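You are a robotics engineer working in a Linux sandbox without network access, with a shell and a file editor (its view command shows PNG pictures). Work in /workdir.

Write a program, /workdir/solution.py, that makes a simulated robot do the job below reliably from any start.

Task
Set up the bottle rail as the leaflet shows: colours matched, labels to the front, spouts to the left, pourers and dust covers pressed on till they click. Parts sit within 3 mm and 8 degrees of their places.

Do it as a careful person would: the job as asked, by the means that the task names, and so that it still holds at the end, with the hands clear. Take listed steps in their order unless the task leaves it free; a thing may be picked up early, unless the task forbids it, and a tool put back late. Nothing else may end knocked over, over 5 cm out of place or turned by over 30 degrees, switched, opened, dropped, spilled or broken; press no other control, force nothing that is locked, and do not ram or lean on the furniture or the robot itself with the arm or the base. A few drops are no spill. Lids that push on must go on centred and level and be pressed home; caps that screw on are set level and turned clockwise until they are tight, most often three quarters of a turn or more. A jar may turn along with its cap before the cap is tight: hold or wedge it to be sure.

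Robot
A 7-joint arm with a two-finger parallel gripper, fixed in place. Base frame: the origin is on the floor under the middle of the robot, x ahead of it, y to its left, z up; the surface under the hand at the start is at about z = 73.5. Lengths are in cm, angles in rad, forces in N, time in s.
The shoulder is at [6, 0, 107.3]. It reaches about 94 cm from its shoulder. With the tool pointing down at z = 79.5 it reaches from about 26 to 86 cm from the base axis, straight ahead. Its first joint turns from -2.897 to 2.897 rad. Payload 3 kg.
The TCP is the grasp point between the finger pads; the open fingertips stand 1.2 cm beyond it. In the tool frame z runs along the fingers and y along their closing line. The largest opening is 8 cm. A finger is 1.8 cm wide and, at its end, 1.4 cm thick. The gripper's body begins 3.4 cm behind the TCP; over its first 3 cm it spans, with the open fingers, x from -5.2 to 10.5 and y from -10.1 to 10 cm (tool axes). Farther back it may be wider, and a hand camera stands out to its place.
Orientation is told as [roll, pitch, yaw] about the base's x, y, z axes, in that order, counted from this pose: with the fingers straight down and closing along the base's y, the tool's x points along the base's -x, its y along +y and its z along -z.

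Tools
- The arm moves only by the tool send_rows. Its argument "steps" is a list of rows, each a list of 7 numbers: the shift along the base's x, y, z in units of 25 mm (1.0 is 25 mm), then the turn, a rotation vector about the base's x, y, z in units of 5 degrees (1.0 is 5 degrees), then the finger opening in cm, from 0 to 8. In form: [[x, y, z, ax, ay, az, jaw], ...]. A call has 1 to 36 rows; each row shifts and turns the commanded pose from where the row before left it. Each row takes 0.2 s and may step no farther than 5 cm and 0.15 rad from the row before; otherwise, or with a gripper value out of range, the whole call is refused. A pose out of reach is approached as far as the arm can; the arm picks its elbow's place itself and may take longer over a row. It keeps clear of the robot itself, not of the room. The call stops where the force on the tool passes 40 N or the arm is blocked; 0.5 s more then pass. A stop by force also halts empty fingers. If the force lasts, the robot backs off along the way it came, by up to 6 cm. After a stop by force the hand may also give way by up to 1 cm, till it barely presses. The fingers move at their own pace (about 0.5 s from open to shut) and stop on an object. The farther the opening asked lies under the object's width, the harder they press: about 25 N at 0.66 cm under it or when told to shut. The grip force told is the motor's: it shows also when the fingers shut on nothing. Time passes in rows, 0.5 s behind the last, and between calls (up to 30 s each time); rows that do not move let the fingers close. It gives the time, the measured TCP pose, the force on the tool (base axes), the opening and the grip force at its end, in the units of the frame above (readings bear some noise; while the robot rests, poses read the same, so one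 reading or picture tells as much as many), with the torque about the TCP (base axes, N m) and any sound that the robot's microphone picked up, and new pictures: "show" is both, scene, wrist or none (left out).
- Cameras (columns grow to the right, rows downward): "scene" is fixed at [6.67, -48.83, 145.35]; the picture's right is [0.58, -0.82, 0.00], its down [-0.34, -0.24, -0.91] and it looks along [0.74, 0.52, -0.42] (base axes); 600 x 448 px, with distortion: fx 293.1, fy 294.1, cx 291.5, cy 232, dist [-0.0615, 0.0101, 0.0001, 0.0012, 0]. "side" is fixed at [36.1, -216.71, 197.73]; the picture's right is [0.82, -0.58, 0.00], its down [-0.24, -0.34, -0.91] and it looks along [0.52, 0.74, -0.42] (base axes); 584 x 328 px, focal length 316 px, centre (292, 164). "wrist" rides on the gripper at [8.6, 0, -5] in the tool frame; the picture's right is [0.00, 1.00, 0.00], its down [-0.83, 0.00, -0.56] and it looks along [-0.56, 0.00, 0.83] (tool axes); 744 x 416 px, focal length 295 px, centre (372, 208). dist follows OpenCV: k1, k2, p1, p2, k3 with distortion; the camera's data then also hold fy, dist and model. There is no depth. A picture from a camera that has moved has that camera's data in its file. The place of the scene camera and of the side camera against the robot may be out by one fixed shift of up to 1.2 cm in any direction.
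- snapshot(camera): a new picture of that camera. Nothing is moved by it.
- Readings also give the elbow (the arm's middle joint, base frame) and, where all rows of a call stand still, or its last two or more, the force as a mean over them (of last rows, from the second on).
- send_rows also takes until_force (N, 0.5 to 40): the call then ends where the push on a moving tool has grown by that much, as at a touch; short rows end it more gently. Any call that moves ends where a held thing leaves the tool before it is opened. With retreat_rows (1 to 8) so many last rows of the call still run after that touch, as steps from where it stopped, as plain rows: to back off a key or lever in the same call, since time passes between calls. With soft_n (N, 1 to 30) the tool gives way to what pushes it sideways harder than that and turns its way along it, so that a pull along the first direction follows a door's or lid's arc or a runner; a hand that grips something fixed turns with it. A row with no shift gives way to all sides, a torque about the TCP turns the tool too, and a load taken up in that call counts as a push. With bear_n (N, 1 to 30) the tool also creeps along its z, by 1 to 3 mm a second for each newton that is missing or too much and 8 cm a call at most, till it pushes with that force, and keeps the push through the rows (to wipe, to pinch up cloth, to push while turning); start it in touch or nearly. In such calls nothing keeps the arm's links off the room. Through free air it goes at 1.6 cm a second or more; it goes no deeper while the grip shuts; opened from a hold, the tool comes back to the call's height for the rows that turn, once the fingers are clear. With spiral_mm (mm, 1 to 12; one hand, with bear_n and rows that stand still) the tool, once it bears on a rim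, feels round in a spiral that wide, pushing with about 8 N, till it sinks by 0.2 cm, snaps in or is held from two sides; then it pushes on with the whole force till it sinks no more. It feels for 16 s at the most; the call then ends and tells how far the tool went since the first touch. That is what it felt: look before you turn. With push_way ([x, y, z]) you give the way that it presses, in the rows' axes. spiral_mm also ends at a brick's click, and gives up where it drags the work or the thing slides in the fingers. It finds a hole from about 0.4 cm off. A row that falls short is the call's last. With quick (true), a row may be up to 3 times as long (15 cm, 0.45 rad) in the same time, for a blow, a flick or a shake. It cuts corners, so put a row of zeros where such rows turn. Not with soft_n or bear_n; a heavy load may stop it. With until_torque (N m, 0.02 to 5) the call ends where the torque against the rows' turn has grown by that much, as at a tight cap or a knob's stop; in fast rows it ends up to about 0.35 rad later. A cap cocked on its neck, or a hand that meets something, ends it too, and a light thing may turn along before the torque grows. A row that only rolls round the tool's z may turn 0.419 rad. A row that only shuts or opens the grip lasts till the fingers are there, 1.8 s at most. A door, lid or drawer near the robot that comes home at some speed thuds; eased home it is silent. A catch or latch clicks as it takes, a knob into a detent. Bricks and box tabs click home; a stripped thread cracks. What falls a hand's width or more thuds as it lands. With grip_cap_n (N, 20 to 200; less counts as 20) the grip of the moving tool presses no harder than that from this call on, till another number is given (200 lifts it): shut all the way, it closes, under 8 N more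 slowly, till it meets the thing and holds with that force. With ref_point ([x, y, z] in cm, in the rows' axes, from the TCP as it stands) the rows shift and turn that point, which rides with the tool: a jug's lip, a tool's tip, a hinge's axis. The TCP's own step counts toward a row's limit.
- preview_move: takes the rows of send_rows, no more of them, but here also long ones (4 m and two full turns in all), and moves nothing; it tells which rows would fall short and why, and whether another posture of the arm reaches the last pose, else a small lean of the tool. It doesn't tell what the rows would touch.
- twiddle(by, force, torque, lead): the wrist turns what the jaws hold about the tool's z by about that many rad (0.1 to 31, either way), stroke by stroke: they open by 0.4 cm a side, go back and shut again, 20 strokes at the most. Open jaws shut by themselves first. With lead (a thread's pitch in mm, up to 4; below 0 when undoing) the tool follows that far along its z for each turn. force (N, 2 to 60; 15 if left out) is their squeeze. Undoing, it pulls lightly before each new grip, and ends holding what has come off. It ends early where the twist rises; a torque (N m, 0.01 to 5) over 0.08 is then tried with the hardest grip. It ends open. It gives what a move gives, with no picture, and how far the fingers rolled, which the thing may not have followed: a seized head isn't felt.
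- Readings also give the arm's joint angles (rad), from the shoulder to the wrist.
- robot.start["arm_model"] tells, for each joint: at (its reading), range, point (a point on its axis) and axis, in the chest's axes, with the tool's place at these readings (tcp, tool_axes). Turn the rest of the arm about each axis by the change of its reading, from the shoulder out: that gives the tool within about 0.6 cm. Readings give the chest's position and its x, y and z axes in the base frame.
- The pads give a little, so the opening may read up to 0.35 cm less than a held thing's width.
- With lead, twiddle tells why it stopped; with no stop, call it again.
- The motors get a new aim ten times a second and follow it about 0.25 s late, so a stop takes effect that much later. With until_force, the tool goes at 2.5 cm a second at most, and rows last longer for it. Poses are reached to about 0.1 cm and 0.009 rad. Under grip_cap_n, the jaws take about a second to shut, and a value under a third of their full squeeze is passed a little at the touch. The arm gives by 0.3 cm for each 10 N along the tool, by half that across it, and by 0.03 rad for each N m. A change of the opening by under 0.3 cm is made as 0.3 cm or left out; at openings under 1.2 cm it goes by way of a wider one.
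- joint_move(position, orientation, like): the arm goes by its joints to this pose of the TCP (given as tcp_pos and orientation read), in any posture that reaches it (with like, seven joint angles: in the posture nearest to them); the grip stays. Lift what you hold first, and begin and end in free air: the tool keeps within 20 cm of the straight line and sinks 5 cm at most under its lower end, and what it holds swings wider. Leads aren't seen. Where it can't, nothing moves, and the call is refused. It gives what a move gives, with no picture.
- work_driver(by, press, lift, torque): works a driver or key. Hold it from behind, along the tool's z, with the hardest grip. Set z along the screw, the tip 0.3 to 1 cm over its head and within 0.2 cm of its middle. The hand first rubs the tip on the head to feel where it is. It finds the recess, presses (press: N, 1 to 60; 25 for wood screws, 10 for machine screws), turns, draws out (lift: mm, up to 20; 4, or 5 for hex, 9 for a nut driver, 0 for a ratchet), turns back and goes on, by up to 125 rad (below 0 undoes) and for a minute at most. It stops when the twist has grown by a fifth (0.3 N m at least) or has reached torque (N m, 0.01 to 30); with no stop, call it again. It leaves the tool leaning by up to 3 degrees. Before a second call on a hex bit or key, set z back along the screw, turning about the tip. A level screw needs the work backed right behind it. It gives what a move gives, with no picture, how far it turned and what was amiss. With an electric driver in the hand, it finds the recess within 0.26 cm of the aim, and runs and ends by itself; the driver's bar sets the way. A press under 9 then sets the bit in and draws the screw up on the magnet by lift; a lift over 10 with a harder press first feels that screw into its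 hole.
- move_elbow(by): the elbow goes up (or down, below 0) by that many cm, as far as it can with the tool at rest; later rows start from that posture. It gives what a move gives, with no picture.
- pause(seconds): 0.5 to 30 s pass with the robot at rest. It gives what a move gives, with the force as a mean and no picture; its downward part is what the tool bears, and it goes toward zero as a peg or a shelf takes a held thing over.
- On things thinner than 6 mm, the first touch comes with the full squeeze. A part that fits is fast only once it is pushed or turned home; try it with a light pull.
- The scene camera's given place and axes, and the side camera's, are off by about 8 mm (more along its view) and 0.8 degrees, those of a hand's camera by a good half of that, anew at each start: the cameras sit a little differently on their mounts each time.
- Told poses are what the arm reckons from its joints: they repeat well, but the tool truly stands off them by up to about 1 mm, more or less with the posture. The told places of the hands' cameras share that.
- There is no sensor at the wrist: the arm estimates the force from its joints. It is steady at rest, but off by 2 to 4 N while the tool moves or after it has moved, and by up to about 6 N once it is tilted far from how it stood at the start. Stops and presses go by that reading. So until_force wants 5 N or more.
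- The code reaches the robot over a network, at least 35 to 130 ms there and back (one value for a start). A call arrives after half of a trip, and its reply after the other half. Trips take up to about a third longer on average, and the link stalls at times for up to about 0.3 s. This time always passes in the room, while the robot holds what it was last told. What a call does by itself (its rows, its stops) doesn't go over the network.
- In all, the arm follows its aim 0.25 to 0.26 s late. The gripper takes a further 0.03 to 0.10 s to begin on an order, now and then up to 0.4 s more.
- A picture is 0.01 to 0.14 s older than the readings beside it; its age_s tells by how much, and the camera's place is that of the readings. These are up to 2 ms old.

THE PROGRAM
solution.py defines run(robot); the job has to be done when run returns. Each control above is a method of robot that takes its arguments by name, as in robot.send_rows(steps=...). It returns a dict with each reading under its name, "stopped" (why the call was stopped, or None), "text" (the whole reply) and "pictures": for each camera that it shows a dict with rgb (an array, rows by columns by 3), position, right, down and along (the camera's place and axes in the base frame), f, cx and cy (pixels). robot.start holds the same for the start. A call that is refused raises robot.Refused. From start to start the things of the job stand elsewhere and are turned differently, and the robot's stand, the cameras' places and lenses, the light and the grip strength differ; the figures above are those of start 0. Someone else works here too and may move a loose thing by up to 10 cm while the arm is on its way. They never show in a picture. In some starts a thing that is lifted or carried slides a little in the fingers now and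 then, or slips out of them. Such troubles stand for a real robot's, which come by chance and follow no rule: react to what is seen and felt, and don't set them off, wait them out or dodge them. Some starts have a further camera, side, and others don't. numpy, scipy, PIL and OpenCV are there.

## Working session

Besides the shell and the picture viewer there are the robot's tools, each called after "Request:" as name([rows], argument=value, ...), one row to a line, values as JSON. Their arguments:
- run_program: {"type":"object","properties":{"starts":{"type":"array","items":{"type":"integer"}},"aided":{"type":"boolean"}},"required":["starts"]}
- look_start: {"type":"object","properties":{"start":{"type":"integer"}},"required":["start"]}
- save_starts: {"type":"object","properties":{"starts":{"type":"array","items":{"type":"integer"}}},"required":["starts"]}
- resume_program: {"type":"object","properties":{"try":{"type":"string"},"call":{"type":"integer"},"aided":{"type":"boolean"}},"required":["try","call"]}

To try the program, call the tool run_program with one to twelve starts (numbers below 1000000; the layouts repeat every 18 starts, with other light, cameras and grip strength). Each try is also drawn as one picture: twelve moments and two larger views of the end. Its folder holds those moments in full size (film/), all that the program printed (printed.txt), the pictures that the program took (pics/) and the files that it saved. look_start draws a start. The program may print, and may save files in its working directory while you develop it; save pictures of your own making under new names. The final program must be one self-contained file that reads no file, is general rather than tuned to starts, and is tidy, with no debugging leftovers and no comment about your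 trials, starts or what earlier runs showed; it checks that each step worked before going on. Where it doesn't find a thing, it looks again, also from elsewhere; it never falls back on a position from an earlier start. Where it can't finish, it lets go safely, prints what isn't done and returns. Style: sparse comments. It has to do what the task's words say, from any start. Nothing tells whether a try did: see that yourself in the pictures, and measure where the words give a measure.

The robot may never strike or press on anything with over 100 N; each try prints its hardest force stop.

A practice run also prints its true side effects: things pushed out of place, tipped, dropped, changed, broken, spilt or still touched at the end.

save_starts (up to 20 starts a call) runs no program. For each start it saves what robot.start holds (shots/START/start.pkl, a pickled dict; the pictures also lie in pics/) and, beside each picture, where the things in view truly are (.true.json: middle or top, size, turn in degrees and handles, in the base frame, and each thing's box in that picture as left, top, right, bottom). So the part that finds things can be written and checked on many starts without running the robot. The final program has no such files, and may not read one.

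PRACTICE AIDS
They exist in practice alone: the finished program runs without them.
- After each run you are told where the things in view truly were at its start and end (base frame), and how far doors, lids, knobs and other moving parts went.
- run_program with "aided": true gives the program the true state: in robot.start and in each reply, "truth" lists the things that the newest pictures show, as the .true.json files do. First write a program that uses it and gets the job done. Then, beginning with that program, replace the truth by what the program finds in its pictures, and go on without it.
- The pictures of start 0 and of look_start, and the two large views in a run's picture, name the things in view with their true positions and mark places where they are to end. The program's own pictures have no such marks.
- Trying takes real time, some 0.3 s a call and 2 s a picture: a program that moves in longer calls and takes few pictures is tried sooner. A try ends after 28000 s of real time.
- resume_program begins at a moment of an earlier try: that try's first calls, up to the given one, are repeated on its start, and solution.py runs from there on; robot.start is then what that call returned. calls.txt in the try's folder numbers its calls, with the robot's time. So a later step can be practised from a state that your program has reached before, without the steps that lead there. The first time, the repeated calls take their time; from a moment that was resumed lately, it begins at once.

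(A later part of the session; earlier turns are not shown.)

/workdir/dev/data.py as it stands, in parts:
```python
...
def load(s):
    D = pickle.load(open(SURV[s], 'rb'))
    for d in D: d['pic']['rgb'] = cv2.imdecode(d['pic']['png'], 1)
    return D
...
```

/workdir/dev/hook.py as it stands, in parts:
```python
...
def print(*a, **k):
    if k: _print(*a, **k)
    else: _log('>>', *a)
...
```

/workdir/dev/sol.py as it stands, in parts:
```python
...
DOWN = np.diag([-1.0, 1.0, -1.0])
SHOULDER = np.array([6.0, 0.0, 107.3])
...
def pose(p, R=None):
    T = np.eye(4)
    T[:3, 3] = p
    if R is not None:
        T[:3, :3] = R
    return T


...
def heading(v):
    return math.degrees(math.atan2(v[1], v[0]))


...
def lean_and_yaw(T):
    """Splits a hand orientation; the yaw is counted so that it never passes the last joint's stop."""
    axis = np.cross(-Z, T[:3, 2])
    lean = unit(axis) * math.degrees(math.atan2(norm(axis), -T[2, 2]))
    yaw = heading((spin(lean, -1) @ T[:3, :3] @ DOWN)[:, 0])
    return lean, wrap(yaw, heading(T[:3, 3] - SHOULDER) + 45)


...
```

Request:
run_program(starts=[108,111,114,116,118,119,120,123,125,110,115,117], aided=true)

```text
start 108: the program did not end by itself; ended at 63 s after 36 calls; force stops 0; side effects: none; picture: runs/021_start108/film.png
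truly, at the start (base frame, cm): house gin bottle middle [69.0, -13.0, 82.6], turned -78.0 degrees; green neck ring middle [60.2, 44.5, 75.0], turned 33.0 degrees; house rum bottle middle [60.5, -8.0, 82.6], turned -110.0 degrees; red neck ring middle [71.6, 51.3, 75.0], turned -172.0 degrees; house vodka bottle middle [69.0, -3.0, 82.6], turned -65.0 degrees; blue neck ring middle [61.3, 23.4, 75.0], turned 58.0 degrees; house tequila bottle middle [60.5, -18.0, 82.6], turned -98.0 degrees; yellow neck ring middle [58.9, 54.6, 75.0], turned -110.0 degrees; green pourer middle [52.5, 47.0, 78.2], turned -50.0 degrees; dust cover middle [51.0, 8.0, 76.9], turned -90.0 degrees; red pourer middle [51.0, 32.0, 78.2], turned -150.0 degrees; dust cover middle [51.0, 1.0, 76.9], turned -90.0 degrees; blue pourer middle [52.0, 57.6, 76.0], turned -164.0 degrees; dust cover middle [49.7, -5.0, 75.9], turned 87.0 degrees; yellow pourer middle [52.5, 39.5, 78.2], turned -15.0 degrees; dust cover middle [51.0, -13.0, 76.9], turned -90.0 degrees
truly, at the end (base frame, cm): house gin bottle middle [69.0, -13.0, 82.6], turned -78.0 degrees; green neck ring middle [60.2, 44.5, 75.0], turned 33.0 degrees; house rum bottle middle [60.5, -8.0, 82.6], turned -110.0 degrees; red neck ring middle [71.6, 51.3, 75.0], turned -172.0 degrees; house vodka bottle middle [69.0, -3.0, 82.6], turned -65.0 degrees; blue neck ring middle [61.3, 23.4, 75.0], turned 58.0 degrees; house tequila bottle middle [60.5, -18.0, 82.6], turned -98.0 degrees; yellow neck ring middle [58.9, 54.6, 75.0], turned -110.0 degrees; green pourer middle [52.5, 47.0, 78.2], turned -50.0 degrees; dust cover middle [51.0, 8.0, 76.9], turned -90.0 degrees; red pourer middle [51.0, 32.0, 78.2], turned -150.0 degrees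; dust cover middle [51.0, 1.0, 76.9], turned -90.0 degrees; blue pourer middle [52.0, 57.6, 76.0], turned -164.0 degrees; dust cover middle [49.7, -5.0, 75.9], turned 87.0 degrees; yellow pourer middle [52.5, 39.5, 78.2], turned -15.0 degrees; dust cover middle [51.0, -13.0, 76.9], turned -90.0 degrees

start 111: the program ran to its end; ended at 1473 s after 791 calls; force stops 0; side effects: none; picture: runs/021_start111/film.png
truly, at the start (base frame, cm): house gin bottle middle [68.8, -11.8, 82.6], turned -176.0 degrees; green neck ring middle [59.0, 42.7, 75.0], turned -93.0 degrees; house rum bottle middle [60.5, -8.0, 82.6], turned -110.0 degrees; red neck ring middle [71.0, 57.3, 75.0], turned -74.0 degrees; house vodka bottle middle [70.0, -1.5, 82.6], turned -99.0 degrees; blue neck ring middle [71.4, 41.4, 75.0], turned -156.0 degrees; house tequila bottle middle [60.5, -18.0, 82.6], turned -98.0 degrees; yellow neck ring middle [46.5, 57.7, 75.0], turned 96.0 degrees; green pourer middle [52.5, 47.0, 78.2], turned -50.0 degrees; dust cover middle [51.0, 8.0, 76.9], turned -90.0 degrees; red pourer middle [51.0, 32.0, 78.2], turned -150.0 degrees; dust cover middle [51.0, 1.0, 76.9], turned -90.0 degrees; blue pourer middle [55.9, 60.1, 76.0], turned 64.0 degrees; dust cover middle [51.0, -6.0, 76.9], turned -90.0 degrees; yellow pourer middle [52.5, 39.5, 78.2], turned -15.0 degrees; dust cover middle [51.0, -13.0, 76.9], turned -90.0 degrees
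truly, at the end (base frame, cm): house gin bottle middle [71.8, 29.3, 83.2], turned -90.0 degrees; green neck ring middle [71.8, 29.4, 88.3], turned 157.0 degrees; house rum bottle middle [71.7, 22.5, 83.2], turned -90.0 degrees; red neck ring middle [71.6, 22.5, 88.3], turned -132.0 degrees; house vodka bottle middle [71.8, 15.5, 83.2], turned -87.0 degrees; blue neck ring middle [71.6, 15.5, 88.3], turned -142.0 degrees; house tequila bottle middle [71.8, 8.4, 83.2], turned -87.0 degrees; yellow neck ring middle [71.8, 8.4, 88.3], turned 59.0 degrees; green pourer middle [71.8, 29.3, 93.5], turned -89.0 degrees; dust cover middle [71.8, 29.3, 95.0], turned -108.0 degrees; red pourer middle [71.7, 22.5, 93.5], turned -88.0 degrees; dust cover middle [71.7, 22.5, 95.0], turned -88.0 degrees; blue pourer middle [71.8, 15.5, 93.5], turned -86.0 degrees; dust cover middle [71.8, 15.5, 95.0], turned -86.0 degrees; yellow pourer middle [71.8, 8.4, 93.5], turned -86.0 degrees; dust cover middle [71.8, 8.4, 95.0], turned 5.0 degrees

start 114: the program ran to its end; ended at 1302 s after 761 calls; force stops 0; side effects: none; picture: runs/021_start114/film.png
truly, at the start (base frame, cm): house gin bottle middle [74.0, -13.0, 82.6], turned -78.0 degrees; green neck ring middle [69.5, 59.0, 75.0], turned 132.0 degrees; house rum bottle middle [65.5, -8.0, 82.6], turned -110.0 degrees; red neck ring middle [76.9, 48.2, 75.0], turned -45.0 degrees; house vodka bottle middle [74.0, -3.0, 82.6], turned -65.0 degrees; blue neck ring middle [67.5, 26.6, 75.0], turned -24.0 degrees; house tequila bottle middle [64.7, -19.0, 82.6], turned 134.0 degrees; yellow neck ring middle [65.4, 52.1, 75.0], turned 2.0 degrees; green pourer middle [57.5, 47.0, 78.2], turned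 -50.0 degrees; dust cover middle [56.0, 8.0, 76.9], turned -90.0 degrees; red pourer middle [56.0, 32.0, 78.2], turned -150.0 degrees; dust cover middle [56.0, 1.0, 76.9], turned -90.0 degrees; blue pourer middle [57.2, 58.8, 76.0], turned 146.0 degrees; dust cover middle [56.0, -6.0, 76.9], turned -90.0 degrees; yellow pourer middle [57.5, 39.5, 78.2], turned -15.0 degrees; dust cover middle [56.0, -13.0, 76.9], turned -90.0 degrees
truly, at the end (base frame, cm): house gin bottle middle [76.7, 29.4, 83.2], turned -90.0 degrees; green neck ring middle [76.7, 29.4, 88.3], turned 132.0 degrees; house rum bottle middle [76.7, 22.5, 83.2], turned -90.0 degrees; red neck ring middle [76.7, 22.5, 88.3], turned 14.0 degrees; house vodka bottle middle [76.6, 15.5, 83.2], turned -90.0 degrees; blue neck ring middle [76.6, 15.6, 88.3], turned 66.0 degrees; house tequila bottle middle [76.7, 8.5, 83.2], turned -87.0 degrees; yellow neck ring middle [76.7, 8.4, 88.3], turned -5.0 degrees; green pourer middle [76.7, 29.4, 93.5], turned -89.0 degrees; dust cover middle [76.7, 29.4, 95.0], turned -100.0 degrees; red pourer middle [76.7, 22.5, 93.5], turned -87.0 degrees; dust cover middle [76.7, 22.5, 95.0], turned -90.0 degrees; blue pourer middle [76.6, 15.5, 93.5], turned -90.0 degrees; dust cover middle [76.6, 15.5, 95.0], turned -89.0 degrees; yellow pourer middle [76.7, 8.5, 93.5], turned -88.0 degrees; dust cover middle [76.7, 8.5, 95.0], turned 3.0 degrees

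start 116: the program ran to its end; ended at 1673 s after 886 calls; force stops 0; side effects: none; picture: runs/021_start116/film.png
truly, at the start (base frame, cm): house gin bottle middle [74.0, -13.0, 82.6], turned -78.0 degrees; house rum bottle middle [65.5, -8.0, 82.6], turned -110.0 degrees; red neck ring middle [74.0, 46.1, 75.0], turned 24.0 degrees; house vodka bottle middle [74.0, -3.0, 82.6], turned -65.0 degrees; blue neck ring middle [76.0, 37.2, 75.0], turned -63.0 degrees; house tequila bottle middle [65.5, -18.0, 82.6], turned -98.0 degrees; yellow neck ring middle [67.5, 35.0, 75.0], turned 81.0 degrees; dust cover middle [56.0, 8.0, 76.9], turned -90.0 degrees; red pourer middle [56.0, 32.0, 78.2], turned -150.0 degrees; dust cover middle [56.0, 1.0, 76.9], turned -90.0 degrees; dust cover middle [56.0, -6.0, 76.9], turned -90.0 degrees; yellow pourer middle [57.5, 39.5, 78.2], turned -15.0 degrees; dust cover middle [56.0, -13.0, 76.9], turned -90.0 degrees; small wooden bin middle [72.5, -34.0, 77.2], turned -90.0 degrees
truly, at the end (base frame, cm): house gin bottle middle [76.7, 29.6, 83.2], turned -90.0 degrees; house rum bottle middle [76.8, 22.5, 83.2], turned -89.0 degrees; red neck ring middle [76.8, 22.6, 88.3], turned 5.0 degrees; house vodka bottle middle [76.7, 15.6, 83.2], turned -90.0 degrees; blue neck ring middle [76.7, 15.8, 88.3], turned 68.0 degrees; house tequila bottle middle [76.7, 8.6, 83.2], turned -91.0 degrees; yellow neck ring middle [76.6, 8.6, 88.3], turned 170.0 degrees; dust cover middle [76.7, 29.6, 95.0], turned -110.0 degrees; red pourer middle [76.8, 22.5, 93.5], turned -87.0 degrees; dust cover middle [76.8, 22.5, 95.0], turned -89.0 degrees; dust cover middle [76.7, 15.6, 95.0], turned -89.0 degrees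; yellow pourer middle [76.7, 8.6, 93.5], turned -90.0 degrees; dust cover middle [76.7, 8.6, 95.0], turned -1.0 degrees; small wooden bin middle [72.5, -34.0, 77.2], turned -90.0 degrees

start 118: the program ran to its end; ended at 1287 s after 773 calls; force stops 0; side effects: none; picture: runs/021_start118/film.png
truly, at the start (base frame, cm): house gin bottle middle [69.0, -13.0, 82.6], turned -78.0 degrees; green neck ring middle [58.8, 39.3, 75.0], turned 108.0 degrees; house rum bottle middle [60.5, -8.0, 82.6], turned -110.0 degrees; red neck ring middle [73.3, 48.2, 75.0], turned -173.0 degrees; house vodka bottle middle [69.0, -3.0, 82.6], turned -65.0 degrees; blue neck ring middle [71.9, 41.7, 75.0], turned -15.0 degrees; house tequila bottle middle [60.5, -18.0, 82.6], turned -98.0 degrees; yellow neck ring middle [63.1, 59.0, 75.0], turned -75.0 degrees; green pourer middle [52.5, 47.0, 78.2], turned -50.0 degrees; dust cover middle [53.0, 9.9, 75.9], turned 73.0 degrees; red pourer middle [51.0, 32.0, 78.2], turned -150.0 degrees; dust cover middle [51.0, 1.0, 76.9], turned -90.0 degrees; blue pourer middle [51.4, 60.1, 76.0], turned -47.0 degrees; dust cover middle [51.0, -6.0, 76.9], turned -90.0 degrees; yellow pourer middle [52.5, 39.5, 78.2], turned -15.0 degrees; dust cover middle [51.0, -13.0, 76.9], turned -90.0 degrees
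truly, at the end (base frame, cm): house gin bottle middle [71.7, 29.5, 83.2], turned -90.0 degrees; green neck ring middle [71.7, 29.5, 88.3], turned 38.0 degrees; house rum bottle middle [71.9, 22.5, 83.2], turned -90.0 degrees; red neck ring middle [71.8, 22.5, 88.3], turned -146.0 degrees; house vodka bottle middle [71.8, 15.5, 83.2], turned -91.0 degrees; blue neck ring middle [71.8, 15.7, 88.3], turned -9.0 degrees; house tequila bottle middle [71.7, 8.6, 83.2], turned -88.0 degrees; yellow neck ring middle [71.7, 8.6, 88.3], turned -114.0 degrees; green pourer middle [71.7, 29.5, 93.5], turned -89.0 degrees; dust cover middle [71.7, 8.6, 95.0], turned 168.0 degrees; red pourer middle [71.9, 22.5, 93.5], turned -89.0 degrees; dust cover middle [71.7, 29.5, 95.0], turned -100.0 degrees; blue pourer middle [71.8, 15.5, 93.5], turned -92.0 degrees; dust cover middle [71.9, 22.5, 95.0], turned -89.0 degrees; yellow pourer middle [71.7, 8.6, 93.5], turned -90.0 degrees; dust cover middle [71.8, 15.5, 95.0], turned 0.0 degrees

start 119: the program ran to its end; ended at 1139 s after 677 calls; force stops 0; side effects: none; picture: runs/021_start119/film.png
truly, at the start (base frame, cm): house gin bottle middle [69.0, -18.0, 82.6], turned -78.0 degrees; green neck ring middle [61.5, 29.3, 75.0], turned 125.0 degrees; house rum bottle middle [60.5, -13.0, 82.6], turned -110.0 degrees; red neck ring middle [74.3, 50.6, 75.0], turned -152.0 degrees; house vodka bottle middle [69.0, -8.0, 82.6], turned -65.0 degrees; blue neck ring middle [61.3, 17.1, 75.0], turned 99.0 degrees; house tequila bottle middle [60.5, -23.0, 82.6], turned -98.0 degrees; yellow neck ring middle [64.1, 54.6, 75.0], turned -121.0 degrees; green pourer middle [52.5, 42.0, 78.2], turned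 -50.0 degrees; dust cover middle [50.6, 1.8, 75.9], turned -152.0 degrees; red pourer middle [51.0, 27.0, 78.2], turned -150.0 degrees; dust cover middle [51.0, -4.0, 76.9], turned -90.0 degrees; blue pourer middle [52.5, 49.5, 78.2], turned -70.0 degrees; dust cover middle [51.0, -11.0, 76.9], turned -90.0 degrees; yellow pourer middle [52.5, 34.5, 78.2], turned -15.0 degrees; dust cover middle [51.0, -18.0, 76.9], turned -90.0 degrees
truly, at the end (base frame, cm): house gin bottle middle [71.9, 24.5, 83.2], turned -90.0 degrees; green neck ring middle [71.9, 24.4, 88.3], turned -175.0 degrees; house rum bottle middle [71.9, 17.6, 83.2], turned -91.0 degrees; red neck ring middle [71.9, 17.6, 88.3], turned -143.0 degrees; house vodka bottle middle [71.7, 10.5, 83.2], turned -91.0 degrees; blue neck ring middle [71.7, 10.5, 88.3], turned -172.0 degrees; house tequila bottle middle [71.7, 3.5, 83.2], turned -89.0 degrees; yellow neck ring middle [71.7, 3.6, 88.3], turned -150.0 degrees; green pourer middle [71.9, 24.5, 93.5], turned -90.0 degrees; dust cover middle [71.7, 3.5, 95.0], turned -179.0 degrees; red pourer middle [71.9, 17.6, 93.5], turned -89.0 degrees; dust cover middle [71.9, 24.5, 95.0], turned -130.0 degrees; blue pourer middle [71.7, 10.5, 93.5], turned -91.0 degrees; dust cover middle [71.9, 17.6, 95.0], turned -89.0 degrees; yellow pourer middle [71.7, 3.5, 93.5], turned -89.0 degrees; dust cover middle [71.7, 10.5, 95.0], turned -1.0 degrees

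start 120: the program ran to its end; ended at 1226 s after 735 calls; force stops 0; side effects: none; picture: runs/021_start120/film.png
truly, at the start (base frame, cm): house gin bottle middle [69.0, -13.0, 82.6], turned -78.0 degrees; green neck ring middle [60.0, 58.2, 75.0], turned -62.0 degrees; house rum bottle middle [58.7, -9.5, 82.6], turned 60.0 degrees; red neck ring middle [69.4, 54.2, 75.0], turned 156.0 degrees; house vodka bottle middle [69.0, -3.0, 82.6], turned -65.0 degrees; blue neck ring middle [61.0, 24.2, 75.0], turned 59.0 degrees; house tequila bottle middle [59.4, -18.1, 82.6], turned -70.0 degrees; yellow neck ring middle [47.1, 60.3, 75.0], turned -176.0 degrees; green pourer middle [52.5, 47.0, 78.2], turned -50.0 degrees; dust cover middle [51.0, 8.0, 76.9], turned -90.0 degrees; red pourer middle [51.0, 32.0, 78.2], turned -150.0 degrees; dust cover middle [51.0, 1.0, 76.9], turned -90.0 degrees; blue pourer middle [52.5, 54.5, 78.2], turned -70.0 degrees; dust cover middle [51.0, -6.0, 76.9], turned -90.0 degrees; yellow pourer middle [52.5, 39.5, 78.2], turned -15.0 degrees; dust cover middle [49.3, -13.2, 75.9], turned -160.0 degrees
truly, at the end (base frame, cm): house gin bottle middle [71.9, 29.5, 83.2], turned -91.0 degrees; green neck ring middle [71.9, 29.5, 88.3], turned -102.0 degrees; house rum bottle middle [71.7, 22.4, 83.2], turned -89.0 degrees; red neck ring middle [71.6, 22.6, 88.3], turned 158.0 degrees; house vodka bottle middle [71.8, 15.7, 83.2], turned -91.0 degrees; blue neck ring middle [71.8, 15.6, 88.3], turned 148.0 degrees; house tequila bottle middle [71.8, 8.6, 83.2], turned -91.0 degrees; yellow neck ring middle [71.8, 8.7, 88.3], turned -81.0 degrees; green pourer middle [71.9, 29.5, 93.5], turned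 -90.0 degrees; dust cover middle [71.9, 29.5, 95.0], turned -111.0 degrees; red pourer middle [71.7, 22.4, 93.5], turned -87.0 degrees; dust cover middle [71.7, 22.4, 95.0], turned -90.0 degrees; blue pourer middle [71.8, 15.7, 93.5], turned -91.0 degrees; dust cover middle [71.8, 15.7, 95.0], turned -69.0 degrees; yellow pourer middle [71.8, 8.6, 93.5], turned -90.0 degrees; dust cover middle [71.8, 8.6, 95.0], turned 179.0 degrees

start 123: the program ran to its end; ended at 1510 s after 821 calls; force stops 0; side effects: none; picture: runs/021_start123/film.png
truly, at the start (base frame, cm): house gin bottle middle [69.0, -13.0, 82.6], turned -78.0 degrees; green neck ring middle [59.9, 49.8, 75.0], turned -28.0 degrees; house rum bottle middle [59.7, -6.8, 82.6], turned 62.0 degrees; red neck ring middle [73.3, 46.5, 75.0], turned 8.0 degrees; house vodka bottle middle [69.0, -3.0, 82.6], turned -65.0 degrees; blue neck ring middle [71.3, 39.0, 75.0], turned 21.0 degrees; house tequila bottle middle [60.5, -18.0, 82.6], turned -98.0 degrees; yellow neck ring middle [66.2, 56.9, 75.0], turned -10.0 degrees; green pourer middle [52.5, 47.0, 78.2], turned -50.0 degrees; dust cover middle [48.9, 9.9, 75.9], turned -53.0 degrees; red pourer middle [51.0, 32.0, 78.2], turned -150.0 degrees; dust cover middle [51.0, 1.0, 76.9], turned -90.0 degrees; blue pourer middle [52.2, 58.3, 76.0], turned 155.0 degrees; dust cover middle [49.1, -6.1, 75.9], turned -17.0 degrees; yellow pourer middle [52.5, 39.5, 78.2], turned -15.0 degrees; dust cover middle [50.2, -12.4, 75.9], turned -51.0 degrees
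truly, at the end (base frame, cm): house gin bottle middle [71.7, 29.5, 83.2], turned -90.0 degrees; green neck ring middle [71.7, 29.4, 88.3], turned -38.0 degrees; house rum bottle middle [71.8, 22.4, 83.2], turned -90.0 degrees; red neck ring middle [71.8, 22.4, 88.3], turned -12.0 degrees; house vodka bottle middle [71.8, 15.7, 83.2], turned -89.0 degrees; blue neck ring middle [71.7, 15.6, 88.3], turned 120.0 degrees; house tequila bottle middle [71.9, 8.5, 83.2], turned -91.0 degrees; yellow neck ring middle [72.0, 8.5, 88.3], turned -21.0 degrees; green pourer middle [71.7, 29.5, 93.5], turned -90.0 degrees; dust cover middle [71.8, 22.4, 95.0], turned -179.0 degrees; red pourer middle [71.8, 22.4, 93.5], turned -91.0 degrees; dust cover middle [71.7, 29.5, 95.0], turned -111.0 degrees; blue pourer middle [71.8, 15.7, 93.5], turned -92.0 degrees; dust cover middle [71.8, 15.7, 95.0], turned -179.0 degrees; yellow pourer middle [71.9, 8.5, 93.5], turned -91.0 degrees; dust cover middle [71.9, 8.5, 95.0], turned 102.0 degrees

start 125: the program ran to its end; ended at 1249 s after 765 calls; force stops 0; side effects: none; picture: runs/021_start125/film.png
truly, at the start (base frame, cm): house gin bottle middle [69.0, -23.0, 82.6], turned -78.0 degrees; green neck ring middle [59.9, 49.4, 75.0], turned -129.0 degrees; house rum bottle middle [60.4, -16.3, 82.6], turned 70.0 degrees; red neck ring middle [71.3, 34.2, 75.0], turned -128.0 degrees; house vodka bottle middle [69.0, -13.0, 82.6], turned -65.0 degrees; blue neck ring middle [72.3, 45.4, 75.0], turned -24.0 degrees; house tequila bottle middle [60.5, -28.0, 82.6], turned -98.0 degrees; yellow neck ring middle [61.0, 38.0, 75.0], turned -90.0 degrees; green pourer middle [55.5, 35.3, 76.0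], turned -44.0 degrees; dust cover middle [51.0, -2.0, 76.9], turned -90.0 degrees; red pourer middle [51.0, 22.0, 78.2], turned -150.0 degrees; dust cover middle [52.7, -7.9, 75.9], turned -54.0 degrees; blue pourer middle [52.5, 44.5, 78.2], turned -70.0 degrees; dust cover middle [51.0, -16.0, 76.9], turned -90.0 degrees; yellow pourer middle [52.5, 29.5, 78.2], turned -15.0 degrees; dust cover middle [51.0, -23.0, 76.9], turned -90.0 degrees
truly, at the end (base frame, cm): house gin bottle middle [71.8, 19.5, 83.2], turned -90.0 degrees; green neck ring middle [71.8, 19.5, 88.3], turned -149.0 degrees; house rum bottle middle [71.7, 12.6, 83.2], turned -90.0 degrees; red neck ring middle [71.8, 12.6, 88.3], turned -39.0 degrees; house vodka bottle middle [71.8, 5.6, 83.2], turned -90.0 degrees; blue neck ring middle [71.8, 5.5, 88.3], turned -45.0 degrees; house tequila bottle middle [72.0, -1.6, 83.2], turned -90.0 degrees; yellow neck ring middle [72.0, -1.6, 88.3], turned -50.0 degrees; green pourer middle [71.8, 19.5, 93.5], turned -90.0 degrees; dust cover middle [71.8, 19.5, 95.0], turned -151.0 degrees; red pourer middle [71.7, 12.6, 93.5], turned -92.0 degrees; dust cover middle [72.0, -1.6, 95.0], turned 41.0 degrees; blue pourer middle [71.8, 5.6, 93.5], turned -93.0 degrees; dust cover middle [71.7, 12.6, 95.0], turned -90.0 degrees; yellow pourer middle [72.0, -1.6, 93.5], turned -92.0 degrees; dust cover middle [71.8, 5.6, 95.0], turned -1.0 degrees

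start 110: the program ran to its end; ended at 2009 s after 865 calls; force stops 0; side effects: none; picture: runs/021_start110/film.png
truly, at the start (base frame, cm): house gin bottle middle [69.0, -8.0, 82.6], turned -78.0 degrees; green neck ring middle [67.5, 46.7, 75.0], turned 88.0 degrees; house rum bottle middle [60.3, -1.1, 82.6], turned 99.0 degrees; red neck ring middle [70.8, 59.2, 75.0], turned -145.0 degrees; house vodka bottle middle [69.0, 2.0, 82.6], turned -65.0 degrees; blue neck ring middle [74.4, 42.1, 75.0], turned 176.0 degrees; house tequila bottle middle [60.5, -13.0, 82.6], turned -98.0 degrees; yellow neck ring middle [45.1, 63.4, 75.0], turned 141.0 degrees; green pourer middle [52.5, 52.0, 78.2], turned -50.0 degrees; dust cover middle [51.0, 13.0, 76.9], turned -90.0 degrees; red pourer middle [51.0, 37.0, 78.2], turned -150.0 degrees; dust cover middle [51.0, 6.0, 76.9], turned -90.0 degrees; blue pourer middle [52.5, 59.5, 78.2], turned -70.0 degrees; dust cover middle [51.0, -1.0, 76.9], turned -90.0 degrees; yellow pourer middle [52.5, 44.5, 78.2], turned -15.0 degrees; dust cover middle [51.0, -8.0, 76.9], turned -90.0 degrees
truly, at the end (base frame, cm): house gin bottle middle [71.8, 34.7, 83.2], turned -89.0 degrees; green neck ring middle [71.8, 34.7, 88.3], turned 91.0 degrees; house rum bottle middle [71.9, 27.5, 83.2], turned -89.0 degrees; red neck ring middle [71.8, 27.5, 88.3], turned -104.0 degrees; house vodka bottle middle [71.7, 20.6, 83.2], turned -90.0 degrees; blue neck ring middle [71.7, 20.5, 88.3], turned 96.0 degrees; house tequila bottle middle [71.9, 13.6, 83.2], turned -90.0 degrees; yellow neck ring middle [72.0, 13.7, 88.3], turned 171.0 degrees; green pourer middle [71.8, 34.7, 93.5], turned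 -90.0 degrees; dust cover middle [71.8, 34.7, 95.0], turned -109.0 degrees; red pourer middle [71.9, 27.5, 93.5], turned -89.0 degrees; dust cover middle [71.9, 27.5, 95.0], turned -89.0 degrees; blue pourer middle [71.7, 20.6, 93.5], turned -91.0 degrees; dust cover middle [71.7, 20.6, 95.0], turned -89.0 degrees; yellow pourer middle [71.9, 13.6, 93.5], turned -92.0 degrees; dust cover middle [71.9, 13.6, 95.0], turned 0.0 degrees

start 115: the program ran to its end; ended at 1256 s after 678 calls; force stops 0; side effects: none; picture: runs/021_start115/film.png
truly, at the start (base frame, cm): house gin bottle middle [69.0, -13.0, 82.6], turned -78.0 degrees; green neck ring middle [58.7, 57.0, 75.0], turned 8.0 degrees; house rum bottle middle [60.5, -8.0, 82.6], turned -110.0 degrees; red neck ring middle [75.1, 42.8, 75.0], turned -109.0 degrees; house vodka bottle middle [69.0, -3.0, 82.6], turned -65.0 degrees; blue neck ring middle [73.8, 48.9, 75.0], turned -88.0 degrees; house tequila bottle middle [60.5, -18.0, 82.6], turned -98.0 degrees; yellow neck ring middle [66.4, 58.9, 75.0], turned 81.0 degrees; green pourer middle [52.5, 47.0, 78.2], turned -50.0 degrees; dust cover middle [51.0, 8.0, 76.9], turned -90.0 degrees; red pourer middle [51.0, 32.0, 78.2], turned -150.0 degrees; dust cover middle [51.0, 1.0, 76.9], turned -90.0 degrees; blue pourer middle [52.5, 54.5, 78.2], turned -70.0 degrees; dust cover middle [51.0, -6.0, 76.9], turned -90.0 degrees; yellow pourer middle [52.5, 39.5, 78.2], turned -15.0 degrees; dust cover middle [51.0, -13.0, 76.9], turned -90.0 degrees
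truly, at the end (base frame, cm): house gin bottle middle [71.8, 29.6, 83.2], turned -90.0 degrees; green neck ring middle [71.8, 29.5, 88.3], turned -23.0 degrees; house rum bottle middle [71.8, 22.4, 83.2], turned -88.0 degrees; red neck ring middle [71.9, 22.4, 88.3], turned -98.0 degrees; house vodka bottle middle [71.9, 15.6, 83.2], turned -90.0 degrees; blue neck ring middle [71.9, 15.7, 88.3], turned -99.0 degrees; house tequila bottle middle [71.8, 8.6, 83.2], turned -88.0 degrees; yellow neck ring middle [71.8, 8.7, 88.3], turned 63.0 degrees; green pourer middle [71.8, 29.6, 93.5], turned -88.0 degrees; dust cover middle [71.8, 29.6, 95.0], turned -99.0 degrees; red pourer middle [71.8, 22.4, 93.5], turned -87.0 degrees; dust cover middle [71.8, 22.4, 95.0], turned -87.0 degrees; blue pourer middle [71.9, 15.6, 93.5], turned -87.0 degrees; dust cover middle [71.9, 15.6, 95.0], turned -88.0 degrees; yellow pourer middle [71.8, 8.6, 93.5], turned -87.0 degrees; dust cover middle [71.8, 8.6, 95.0], turned 2.0 degrees

start 117: the program ran to its end; ended at 1237 s after 767 calls; force stops 0; side effects: none; picture: runs/021_start117/film.png
truly, at the start (base frame, cm): house gin bottle middle [69.0, -13.0, 82.6], turned -78.0 degrees; green neck ring middle [66.0, 59.8, 75.0], turned 74.0 degrees; house rum bottle middle [60.5, -8.0, 82.6], turned -110.0 degrees; red neck ring middle [70.5, 49.8, 75.0], turned -67.0 degrees; house vodka bottle middle [69.0, -3.0, 82.6], turned -65.0 degrees; blue neck ring middle [73.0, 41.8, 75.0], turned 119.0 degrees; house tequila bottle middle [60.5, -18.0, 82.6], turned -98.0 degrees; yellow neck ring middle [62.7, 51.5, 75.0], turned 167.0 degrees; green pourer middle [52.5, 47.0, 78.2], turned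 -50.0 degrees; dust cover middle [51.0, 8.0, 76.9], turned -90.0 degrees; red pourer middle [51.0, 32.0, 78.2], turned -150.0 degrees; dust cover middle [51.0, 1.0, 76.9], turned -90.0 degrees; blue pourer middle [53.7, 58.0, 76.0], turned 30.0 degrees; dust cover middle [51.0, -6.0, 76.9], turned -90.0 degrees; yellow pourer middle [55.8, 35.2, 76.0], turned -57.0 degrees; dust cover middle [51.0, -13.0, 76.9], turned -90.0 degrees
truly, at the end (base frame, cm): house gin bottle middle [71.7, 29.6, 83.2], turned -90.0 degrees; green neck ring middle [71.8, 29.5, 88.3], turned 54.0 degrees; house rum bottle middle [71.8, 22.5, 83.2], turned -90.0 degrees; red neck ring middle [71.8, 22.5, 88.3], turned -86.0 degrees; house vodka bottle middle [71.7, 15.4, 83.2], turned -90.0 degrees; blue neck ring middle [71.7, 15.4, 88.3], turned 129.0 degrees; house tequila bottle middle [71.9, 8.5, 83.2], turned -88.0 degrees; yellow neck ring middle [72.0, 8.6, 88.3], turned 168.0 degrees; green pourer middle [71.7, 29.6, 93.5], turned -90.0 degrees; dust cover middle [71.7, 29.6, 95.0], turned -109.0 degrees; red pourer middle [71.8, 22.5, 93.5], turned -89.0 degrees; dust cover middle [71.8, 22.5, 95.0], turned -89.0 degrees; blue pourer middle [71.7, 15.4, 93.5], turned -89.0 degrees; dust cover middle [71.7, 15.4, 95.0], turned -90.0 degrees; yellow pourer middle [71.9, 8.5, 93.5], turned -88.0 degrees; dust cover middle [71.9, 8.5, 95.0], turned 2.0 degrees
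```

```bash
cd /workdir; ls runs/021_start108 runs/021_start108/pics | head -30; tail -20 runs/021_start108/printed.txt; tail -3 runs/021_start108/calls.txt; cat runs/021_start108/log.txt
```

```text
runs/021_start108:
calls.txt
film
film.png
log.txt
pics
printed.txt
solution.py

runs/021_start108/pics:
000_scene.json
000_scene.png
000_side.json
000_side.png
000_wrist.json
000_wrist.png
002_wrist.json
002_wrist.png
004_wrist.json
004_wrist.png
007_wrist.json
007_wrist.png
010_wrist.json
010_wrist.png
012_wrist.json
012_wrist.png
015_wrist.json
015_wrist.png
017_wrist.json
017_wrist.png
34 59.2 s snapshot
35 63.2 s send_rows
36 63.4 s snapshot
```

```bash
cd /workdir; for r in runs/021_start1*; do echo "## $r"; grep -n ">>\|  !\|preview\|cpu" $r/log.txt | grep -v "The rail is set up" | cut -c1-200; done
```

```text
## runs/021_start108
## runs/021_start110
3:[38 v18]    ! send_rows  ['out of reach, approached as far as the arm can'] None [64.04, 7.05, 101.45] F [0.8, 2.0, 1.2] o 7.99
4:[38 v18] >> red bottle: the arm was stopped on its way
6:[49 v22]    ! send_rows  ['out of reach, approached as far as the arm can'] None [64.09, 7.54, 95.15] F [2.1, 4.6, 0.8] o 7.99
7:[49 v22] >> red bottle: the arm was stopped on its way
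9:[60 v26]    ! send_rows  ['out of reach, approached as far as the arm can'] None [63.86, 7.54, 95.14] F [1.1, 2.8, 2.8] o 7.99
10:[60 v26] >> red bottle: the arm was stopped on its way
12:[71 v30]    ! send_rows  ['out of reach, approached as far as the arm can'] None [63.9, 7.48, 95.16] F [1.3, 2.9, -1.2] o 7.99
13:[71 v30] >> red bottle: the arm was stopped on its way
15:[82 v34]    ! send_rows  ['out of reach, approached as far as the arm can'] None [63.66, 7.5, 95.14] F [0.8, 3.3, 1.0] o 7.99
16:[82 v34] >> red bottle: the arm was stopped on its way
18:[93 v38]    ! send_rows  ['out of reach, approached as far as the arm can'] None [64.05, 7.37, 95.1] F [2.2, 2.2, 1.1] o 7.99
19:[93 v38] >> red bottle: the arm was stopped on its way
21:[104 v42]    ! send_rows  ['out of reach, approached as far as the arm can'] None [64.07, 7.08, 95.15] F [0.1, 1.3, 2.3] o 7.99
22:[104 v42] >> red bottle: the arm was stopped on its way
24:[115 v46]    ! send_rows  ['out of reach, approached as far as the arm can'] None [64.11, 7.16, 95.11] F [1.1, 1.9, -0.4] o 7.99
25:[115 v46] >> red bottle: the arm was stopped on its way
27:[126 v50]    ! send_rows  ['out of reach, approached as far as the arm can'] None [64.26, 7.28, 95.11] F [-0.8, 4.1, 0.2] o 7.99
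28:[126 v50] >> red bottle: the arm was stopped on its way
30:[137 v54]    ! send_rows  ['out of reach, approached as far as the arm can'] None [64.37, 7.33, 95.05] F [1.3, 3.4, 0.4] o 7.99
31:[137 v54] >> red bottle: the arm was stopped on its way
33:[148 v58]    ! send_rows  ['out of reach, approached as far as the arm can'] None [64.07, 7.44, 95.06] F [0.9, 1.5, 1.7] o 7.99
34:[148 v58] >> red bottle: the arm was stopped on its way
36:[159 v62]    ! send_rows  ['out of reach, approached as far as the arm can'] None [63.79, 7.49, 95.12] F [0.4, 1.5, -0.1] o 7.99
37:[159 v62] >> red bottle: the arm was stopped on its way
70:[290 v93] >> green ring: the grip missed
197:[865 v207] cpu 395
## runs/021_start111
173:[791 v170] cpu 78
## runs/021_start114
40:[186 v50] >> blue ring: the fingers met something
167:[761 v162] cpu 81
## runs/021_start115
156:[678 v147] cpu 56
## runs/021_start116
88:[394 v91] >> blue pourer: the grip missed
95:[432 v106] >> blue pourer: the fingers met something
121:[582 v139] >> green pourer: the grip missed
188:[886 v198] cpu 90
## runs/021_start117
168:[767 v163] cpu 68
## runs/021_start118
102:[460 v105] >> blue pourer: the fingers met something
174:[773 v163] cpu 69
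## runs/021_start119
155:[677 v145] cpu 59
## runs/021_start120
33:[157 v45] >> yellow ring: the fingers met something
67:[298 v73]    ! send_rows stopped in row 7: the held thing left the tool; the commanded pose is now the measured one [] thud [50.92, 31.76, 97.9] F [-0.2, -0.1, -0.7] o 0.0
68:[298 v73] >> red pourer: it slipped out of the fingers
166:[735 v160] cpu 72
## runs/021_start123
184:[821 v167] cpu 72
## runs/021_start125
171:[765 v158] cpu 66
```

```bash
cd /workdir; ls runs/021_start108/pics | grep png | tr '\n' ' '; cat runs/021_start108/printed.txt; ls -la --time-style=full-iso runs/021_start108 runs/021_start111 | cut -c20-; head -c 900 runs/021_start108/pics/036_wrist.json; echo; head -12 runs/021_start110/log.txt | cut -c1-200; free -m; nproc
```

```text
000_scene.png 000_side.png 000_wrist.png 002_wrist.png 004_wrist.png 007_wrist.png 010_wrist.png 012_wrist.png 015_wrist.png 017_wrist.png 020_wrist.png 022_wrist.png 025_wrist.png 027_wrist.png 030_wrist.png 032_wrist.png 035_wrist.png 037_wrist.png 040_wrist.png 042_wrist.png 045_wrist.png 

 agent    4096 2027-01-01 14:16:14.354786388 +0000 .
 agent    4096 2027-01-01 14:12:58.850779242 +0000 ..
 agent     687 1970-01-01 00:00:00.000000000 +0000 calls.txt
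 agent    4096 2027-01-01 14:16:14.270786385 +0000 film
 agent 1461539 1970-01-01 00:00:00.000000000 +0000 film.png
 agent       0 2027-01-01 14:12:11.494777511 +0000 log.txt
 agent    4096 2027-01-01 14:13:09.766579349 +0000 pics
 agent       0 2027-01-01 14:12:10.609914115 +0000 printed.txt
 agent   67834 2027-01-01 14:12:10.316228572 +0000 solution.py



 agent     4096 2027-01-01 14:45:58.902851612 +0000 .
 agent     4096 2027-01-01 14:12:58.850779242 +0000 ..
 agent    17411 1970-01-01 00:00:00.000000000 +0000 calls.txt
 agent     4096 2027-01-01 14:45:58.586851600 +0000 film
 agent  1395605 1970-01-01 00:00:00.000000000 +0000 film.png
 agent 75963279 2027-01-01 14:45:22.306850274 +0000 log.pkl
 agent    13182 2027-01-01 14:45:22.254850272 +0000 log.txt
 agent    16384 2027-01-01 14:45:22.222850271 +0000 pics
 agent        0 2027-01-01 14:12:56.068918325 +0000 printed.txt
 agent    67834 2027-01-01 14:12:55.774179533 +0000 solution.py

[36 v18] search gb(69,-8|0.76) rb(60,-1|0.77) bb(69,2|0.39) yb(61,-13|0.69) gr(67,47|0.95) gp(52,52|0.69) rr(71,59|0.97) rp(51,37|0.64) br(74,42|0.88) bp(52,60|0.66) yr(45,64|0.94) yp(52,45|0.65) Nc(5
[36 v18] site [71.77 24.18 74.43] 0.19 mount [-0.23  0.2   0.44] [ 0.35 -0.15  0.7 ] 16 things
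[38 v18]    ! send_rows  ['out of reach, approached as far as the arm can'] None [64.04, 7.05, 101.45] F [0.8, 2.0, 1.2] o 7.99
[38 v18] >> red bottle: the arm was stopped on its way
[47 v22] search gb(69,-8|0.76) yb(61,-13|0.69) gr(67,47|0.95) gp(52,52|0.69) rr(71,59|0.97) rp(51,37|0.64) br(74,42|0.88) bp(52,60|0.66) yr(45,64|0.94) yp(52,45|0.65) Nc(51,-1|0.58) Nc(51,6|0.55) rb(6
[49 v22]    ! send_rows  ['out of reach, approached as far as the arm can'] None [64.09, 7.54, 95.15] F [2.1, 4.6, 0.8] o 7.99
[49 v22] >> red bottle: the arm was stopped on its way
[58 v26] search yb(61,-13|0.69) gr(67,47|0.95) gp(52,52|0.69) rr(71,59|0.97) rp(51,37|0.64) br(74,42|0.88) bp(52,60|0.66) yp(52,45|0.65) bb(69,2|0.45) Nc(51,-8|0.46) gb(69,-8|0.46) rb(60,-1|0.77) yr(5
[60 v26]    ! send_rows  ['out of reach, approached as far as the arm can'] None [63.86, 7.54, 95.14] F [1.1, 2.8, 2.8] o 7.99
[60 v26] >> red bottle: the arm was stopped on its way
[69 v30] search yb(61,-13|0.69) gp(52,52|0.69) rr(71,59|0.97) rp(51,37|0.64) br(74,42|0.88) bp(52,60|0.66) yp(52,45|0.65) bb(69,2|0.45) Nc(51,-8|0.46) yr(57,-16L90|0.59) gb(69,-8|0.46) gr(67,47|0.73) 
[71 v30]    ! send_rows  ['out of reach, approached as far as the arm can'] None [63.9, 7.48, 95.16] F [1.3, 2.9, -1.2] o 7.99
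               total        used        free      shared  buff/cache   available
Mem:            3984         289        3778          13          82        3695
Swap:              0           0           0
2
head: cannot open 'runs/021_start108/pics/036_wrist.json' for reading: No such file or directory
```

```bash
cd /workdir; cat dev/data.py | head -40; cat runs/021_start108/calls.txt | tr '\n' ';'; ls -la --time-style=full-iso runs/021_start108/pics | tail -4; ls -la --time-style=full-iso runs/021_start111/pics | head -8
```

```text
import pickle, glob, cv2, numpy as np, re
SURV = {int(re.search(r'start(\d+)', f).group(1)): f for f in sorted(glob.glob('/workdir/runs/01[01]_start*/survey.pkl'))}
def load(s):
    D = pickle.load(open(SURV[s], 'rb'))
    for d in D: d['pic']['rgb'] = cv2.imdecode(d['pic']['png'], 1)
    return D
def sheet(out, ims, cols, sc=1, flip=True):
    ims = [cv2.resize(np.ascontiguousarray(i[::-1, ::-1] if flip else i), None, fx=sc, fy=sc, interpolation=cv2.INTER_AREA if sc < 1 else cv2.INTER_CUBIC) for i in ims]
    ims = [i if i.ndim == 3 else np.dstack([i] * 3) for i in ims]
    while len(ims) % cols: ims.append(ims[0] * 0)
    cv2.imwrite(out, np.vstack([np.hstack(ims[i:i+cols]) for i in range(0, len(ims), cols)])[..., ::-1])
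from scipy.spatial.transform import Rotation as Rot
class Cam:
    def __init__(s,d,c):
        pic=d['pic']; u,_,vt=np.linalg.svd(np.array([pic['right'],pic['down'],pic['along']],float).T); A=u@vt
        s.A=A@Rot.from_rotvec(c[:3]).as_matrix(); s.o=np.array(pic['position'])+A@c[3:6]
        s.f=pic['f']; s.c=np.array([pic['cx'],pic['cy']])-0.5; s.rgb=pic['rgb']; s.p=d['p']; s.R=d['R']
    def px(s,P):
        q=(np.asarray(P,float)-s.o)@s.A; return q[...,:2]/q[...,2:]*s.f+s.c
    def ortho(s,o,ex,ey,w,h,k=60,grid=True):
        o,ex,ey=map(lambda v:np.array(v,float),(o,ex,ey))
        u,v=np.meshgrid((np.arange(int(w*k))+.5)/k,(np.arange(int(h*k))+.5)/k)
        uv=s.px(o+u[...,None]*ex+v[...,None]*ey).astype(np.float32)
        im=cv2.remap(s.rgb,uv[...,0],uv[...,1],cv2.INTER_CUBIC)
        if grid:
            for a in range(int(w)+1):
                for b in range(int(h)+1): cv2.drawMarker(im,(a*k,b*k),(255,0,255),cv2.MARKER_CROSS,5)
        return im
    def facing(s,P,half,k=30,grid=False):
        d=np.array(P,float)-s.o; d/=np.linalg.norm(d); ex=np.cross(d,[0,0,1.]); ex/=np.linalg.norm(ex); ey=np.cross(d,ex)
        return s.ortho(P-half*ex-half*ey,ex,ey,2*half,2*half,k,grid)
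def cams(s):
    c=pickle.load(open('/workdir/dev/cal.pkl','rb'))[s]; D=load(s); return D,[Cam(d,c) for d in D]
def truths(D):
    T={}
    for d in D:
        for t in d['truth']: T[(t['name'],round(t['centre'][0]),round(t['centre'][1]))]=t
    return list(T.values())
def views(s, cal=None):
    import sol
1 2.0 s send_rows;2 2.1 s snapshot;3 4.9 s send_rows;4 5.0 s snapshot;5 7.7 s send_rows;6 7.8 s snapshot;7 11.1 s send_rows;8 11.2 s snapshot;9 14.2 s send_rows;10 14.4 s snapshot;11 17.0 s send_rows;12 17.2 s snapshot;13 20.4 s send_rows;14 20.6 s snapshot;15 23.6 s send_rows;16 23.7 s snapshot;17 26.8 s send_rows;18 26.9 s snapshot;19 30.0 s send_rows;20 30.2 s snapshot;21 34.7 s send_rows;22 34.8 s snapshot;23 38.5 s send_rows;24 38.6 s snapshot;25 43.0 s send_rows;26 43.2 s snapshot;27 45.9 s send_rows;28 46.0 s snapshot;29 50.2 s send_rows;30 50.4 s snapshot;31 54.5 s send_rows;32 54.6 s snapshot;33 59.0 s send_rows;34 59.2 s snapshot;35 63.2 s send_rows;36 63.4 s snapshot;-rw-r--r-- 1 agent agent    193 1970-01-01 00:00:00.000000000 +0000 042_wrist.json
-rw-r--r-- 1 agent agent 516651 1970-01-01 00:00:00.000000000 +0000 042_wrist.png
-rw-r--r-- 1 agent agent    198 1970-01-01 00:00:00.000000000 +0000 045_wrist.json
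-rw-r--r-- 1 agent agent 519347 1970-01-01 00:00:00.000000000 +0000 045_wrist.png
total 75652
drwxr-xr-x 2 agent agent  16384 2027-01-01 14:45:22.222850271 +0000 .
drwxr-xr-x 4 agent agent   4096 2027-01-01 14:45:58.902851612 +0000 ..
-rw-r--r-- 1 agent agent    273 1970-01-01 00:00:00.000000000 +0000 000_scene.json
-rw-r--r-- 1 agent agent 404887 1970-01-01 00:00:00.000000000 +0000 000_scene.png
-rw-r--r-- 1 agent agent    195 1970-01-01 00:00:00.000000000 +0000 000_side.json
-rw-r--r-- 1 agent agent 387616 1970-01-01 00:00:00.000000000 +0000 000_side.png
-rw-r--r-- 1 agent agent    194 1970-01-01 00:00:00.000000000 +0000 000_wrist.json
```

```bash
cd /workdir/dev; python3 - <<'E'
import pickle,numpy as np
from sol import *
np.set_printoptions(precision=2,suppress=True,linewidth=200)
L=pickle.load(open('/workdir/runs/021_start110/log.pkl','rb'))
J=L['joints']
for r in J:
    if 33<=r[0]<=50 or 160<=r[0]<=175:
        T=pose(r[1:4],Rot.from_euler('xyz',r[4:7]).as_matrix()@DOWN); lean,yaw=lean_and_yaw(T)
        print(int(r[0]),r[1:4],f'yaw {yaw:.0f} rel {yaw-heading(T[:3,3]-SHOULDER):.0f} pitch {math.degrees(math.asin(-T[2,0])):.0f}',r[7:14],r[14:])
S=pickle.load(open('/workdir/shots/0/start.pkl','rb')); print([j['range'] for j in S['arm_model']['joints']] if 'joints' in S['arm_model'] else S['arm_model'])
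E
cd ..; sed -n 38,48p runs/021_start110/log.txt | cut -c1-200; grep -n "rb(\|yr(" runs/021_start110/log.txt | sed -n 3,5p | grep -o "yr([^)]*)"
```

```text
33 [ 64.58 -23.41 101.39] yaw 90 rel 112 pitch 15 [ 1.77 -0.72 -1.97  1.69 -0.43  1.25 -1.7 ] [ 17.99 -21.29 129.  ]
35 [ 72.4   -5.34 101.41] yaw 166 rel 170 pitch -5 [ 2.09 -0.79 -1.89  1.7  -0.85  1.19 -2.49] [ 24.79 -17.31 127.7 ]
37 [ 64.96   5.79 101.43] yaw -68 rel -74 pitch 11 [ 2.48 -0.35 -2.24  1.89 -0.53  1.18  1.66] [ 22.4  -4.5 135.2]
38 [ 64.04   7.05 101.45] yaw -96 rel -103 pitch 14 [ 2.85 -0.25 -2.63  1.92 -0.38  1.15  2.07] [ 21.31  -0.4  136.1 ]
39 [ 63.99   7.1  104.07] yaw -96 rel -103 pitch 14 [ 2.76 -0.23 -2.53  1.88 -0.38  1.21  2.06] [ 20.6  -0.7 136.5]
40 [60.17 12.26 91.74] yaw -53 rel -66 pitch 0 [ 2.49 -0.37 -2.25  2.18 -0.42  0.77  1.45] [ 22.9  -4.8 134.9]
42 [53.65  3.87 89.58] yaw 17 rel 12 pitch 15 [ 1.88 -0.22 -1.91  2.61 -0.53  0.24  0.14] [ 16.3   -6.79 137.49]
44 [64.12  8.57 92.99] yaw 87 rel 79 pitch -25 [ 2.52 -0.62 -2.13  1.9  -0.96  1.29 -0.7 ] [ 27.9   -7.2  130.48]
46 [73.92  2.84 89.53] yaw 157 rel 154 pitch 15 [ 2.44 -1.14 -2.    1.34 -0.83  1.47 -2.31] [ 33.8  -13.79 117.49]
48 [64.99  7.07 95.03] yaw -68 rel -75 pitch 9 [ 2.51 -0.5  -2.25  1.9  -0.64  1.14  1.75] [ 25.68  -6.52 132.5 ]
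49 [64.09  7.54 95.15] yaw -92 rel -100 pitch 14 [ 2.86 -0.35 -2.64  1.96 -0.45  1.04  2.08] [ 23.91  -1.1  134.6 ]
50 [ 64.03   7.38 103.99] yaw -92 rel -99 pitch 14 [ 2.58 -0.28 -2.32  1.87 -0.45  1.24  2.04] [ 21.2   -2.48 136.1 ]
160 [ 63.75   7.46 103.95] yaw -91 rel -98 pitch 14 [ 2.54 -0.27 -2.28  1.9  -0.46  1.21  2.04] [ 20.7   -2.5  136.31]
161 [59.87 12.74 91.81] yaw -52 rel -66 pitch 0 [ 2.5  -0.36 -2.25  2.19 -0.41  0.76  1.44] [ 22.71  -4.6  135.01]
163 [53.41  4.2  89.56] yaw 17 rel 12 pitch 15 [ 1.89 -0.21 -1.91  2.62 -0.49  0.23  0.12] [ 16.28  -6.22 137.7 ]
165 [63.96  8.99 92.99] yaw 87 rel 78 pitch -25 [ 2.53 -0.61 -2.14  1.91 -0.95  1.29 -0.7 ] [ 27.81  -6.79 130.6 ]
167 [66.36  6.42 92.84] yaw 157 rel 151 pitch -12 [ 2.13 -0.75 -1.9   2.05 -1.1   0.92 -1.93] [ 25.2  -15.8  128.49]
169 [ 51.8  -17.37  94.99] yaw 35 rel 55 pitch 15 [ 1.08 -0.52 -1.54  2.49 -0.53  0.6  -0.66] [  5.99 -17.6  134.81]
171 [53.84 -5.44 95.05] yaw -56 rel -49 pitch 15 [ 0.78 -0.09 -0.87  2.53 -0.51  0.56  1.29] [ 12.1  -2.9 139.3]
174 [ 60.59 -12.88  95.04] yaw -8 rel 5 pitch 0 [ 0.56  0.28 -0.81  2.15  0.27  0.81 -0.28] [ 21.11   2.39 136.2 ]
{'at': [0.30473, -0.34627, 0.01082, 2.4747, 0.00401, 1.01299, 0.31259], 'range': [[-2.86234, 2.86234], [-1.72788, 1.72788], [-2.86234, 2.86234], [0.10472, 3.03687], [-2.86234, 2.86234], [-0.57596, 3.12414], [-3.64774, 2.07694]], 'point': [[6.0, 0.0, 0.0], [6.0, 0.0, 0.0], [-4.23, -3.22, 29.72], [3.15, -0.8, 32.52], [38.29, 10.59, 19.2], [38.29, 10.59, 19.2], [46.67, 13.3, 8.5]], 'axis': [[0.0, 0.0, 1.0], [-0.3001, 0.9539, 0.0], [-0.3237, -0.1019, 0.9406], [-0.3098, 0.9508, -0.0037], [0.8074, 0.261, -0.5292], [-0.3077, 0.9515, -0.0002], [0.0002, -0.0002, -1.0]], 'slides': [False, False, False, False, False, False, False], 'tcp': [46.67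, 13.3, -1.5], 'tool_axes': [[-1.0, -0.0003, -0.0002], [-0.0003, 1.0, -0.0002], [0.0002, -0.0002, -1.0]]}
[159 v62] == advance bottle red False
[168 v66] search gp(52,52|0.69) rr(71,59|0.97) rp(51,37|0.64) br(74,42|0.88) bp(52,60|0.66) yp(52,45|0.65) bb(69,2|0.45) yb(60,-13|0.51) Nc(51,-8|0.46) yr(57,-16L90|0.58) gb(69,-8|0.48) gr(67,47|0.68)
[172 v68] inspect yellow bottle [ 60.54 -12.89  74.43] 172 m0.89 err [0.04 0.11 0.08] tilt 0 dyaw -0
[173 v68]   plan [ 60.54 -12.89  89.03] yaw -8 pitch -0 open 5.5 -> [71.81 13.68 89.53] yaw 0 pitch -0
[181 v69]   picked 2.7 held [-0.02  0.01 14.58]
[183 v70]   load err [-0.08  0.15  0.05] tilt 0 dyaw -0 | moved [ 0.01  0.03 -0.04] [-0.1 -0.  -0.9] m0.82
[187 v70]   insert  89.56*(1,3,-1)
[193 v72] inspect yellow bottle [71.83 13.73 74.97] 179 m0.89 err [0.03 0.13 0.02] tilt 0 dyaw -1
[193 v72] == advance bottle yellow True
[197 v74] inspect blue bottle [69.03  2.17 74.43] -154 m0.57 err [0.03 0.17 0.08] tilt 0 dyaw 1
[198 v74]   plan [69.03  2.17 89.03] yaw 56 pitch -0 open 5.5 -> [71.78 20.68 89.53] yaw 30 pitch -0
yr(57,-16L90|0.59)
yr(57,-16L90|0.59)
yr(57,-16L90|0.59)
```

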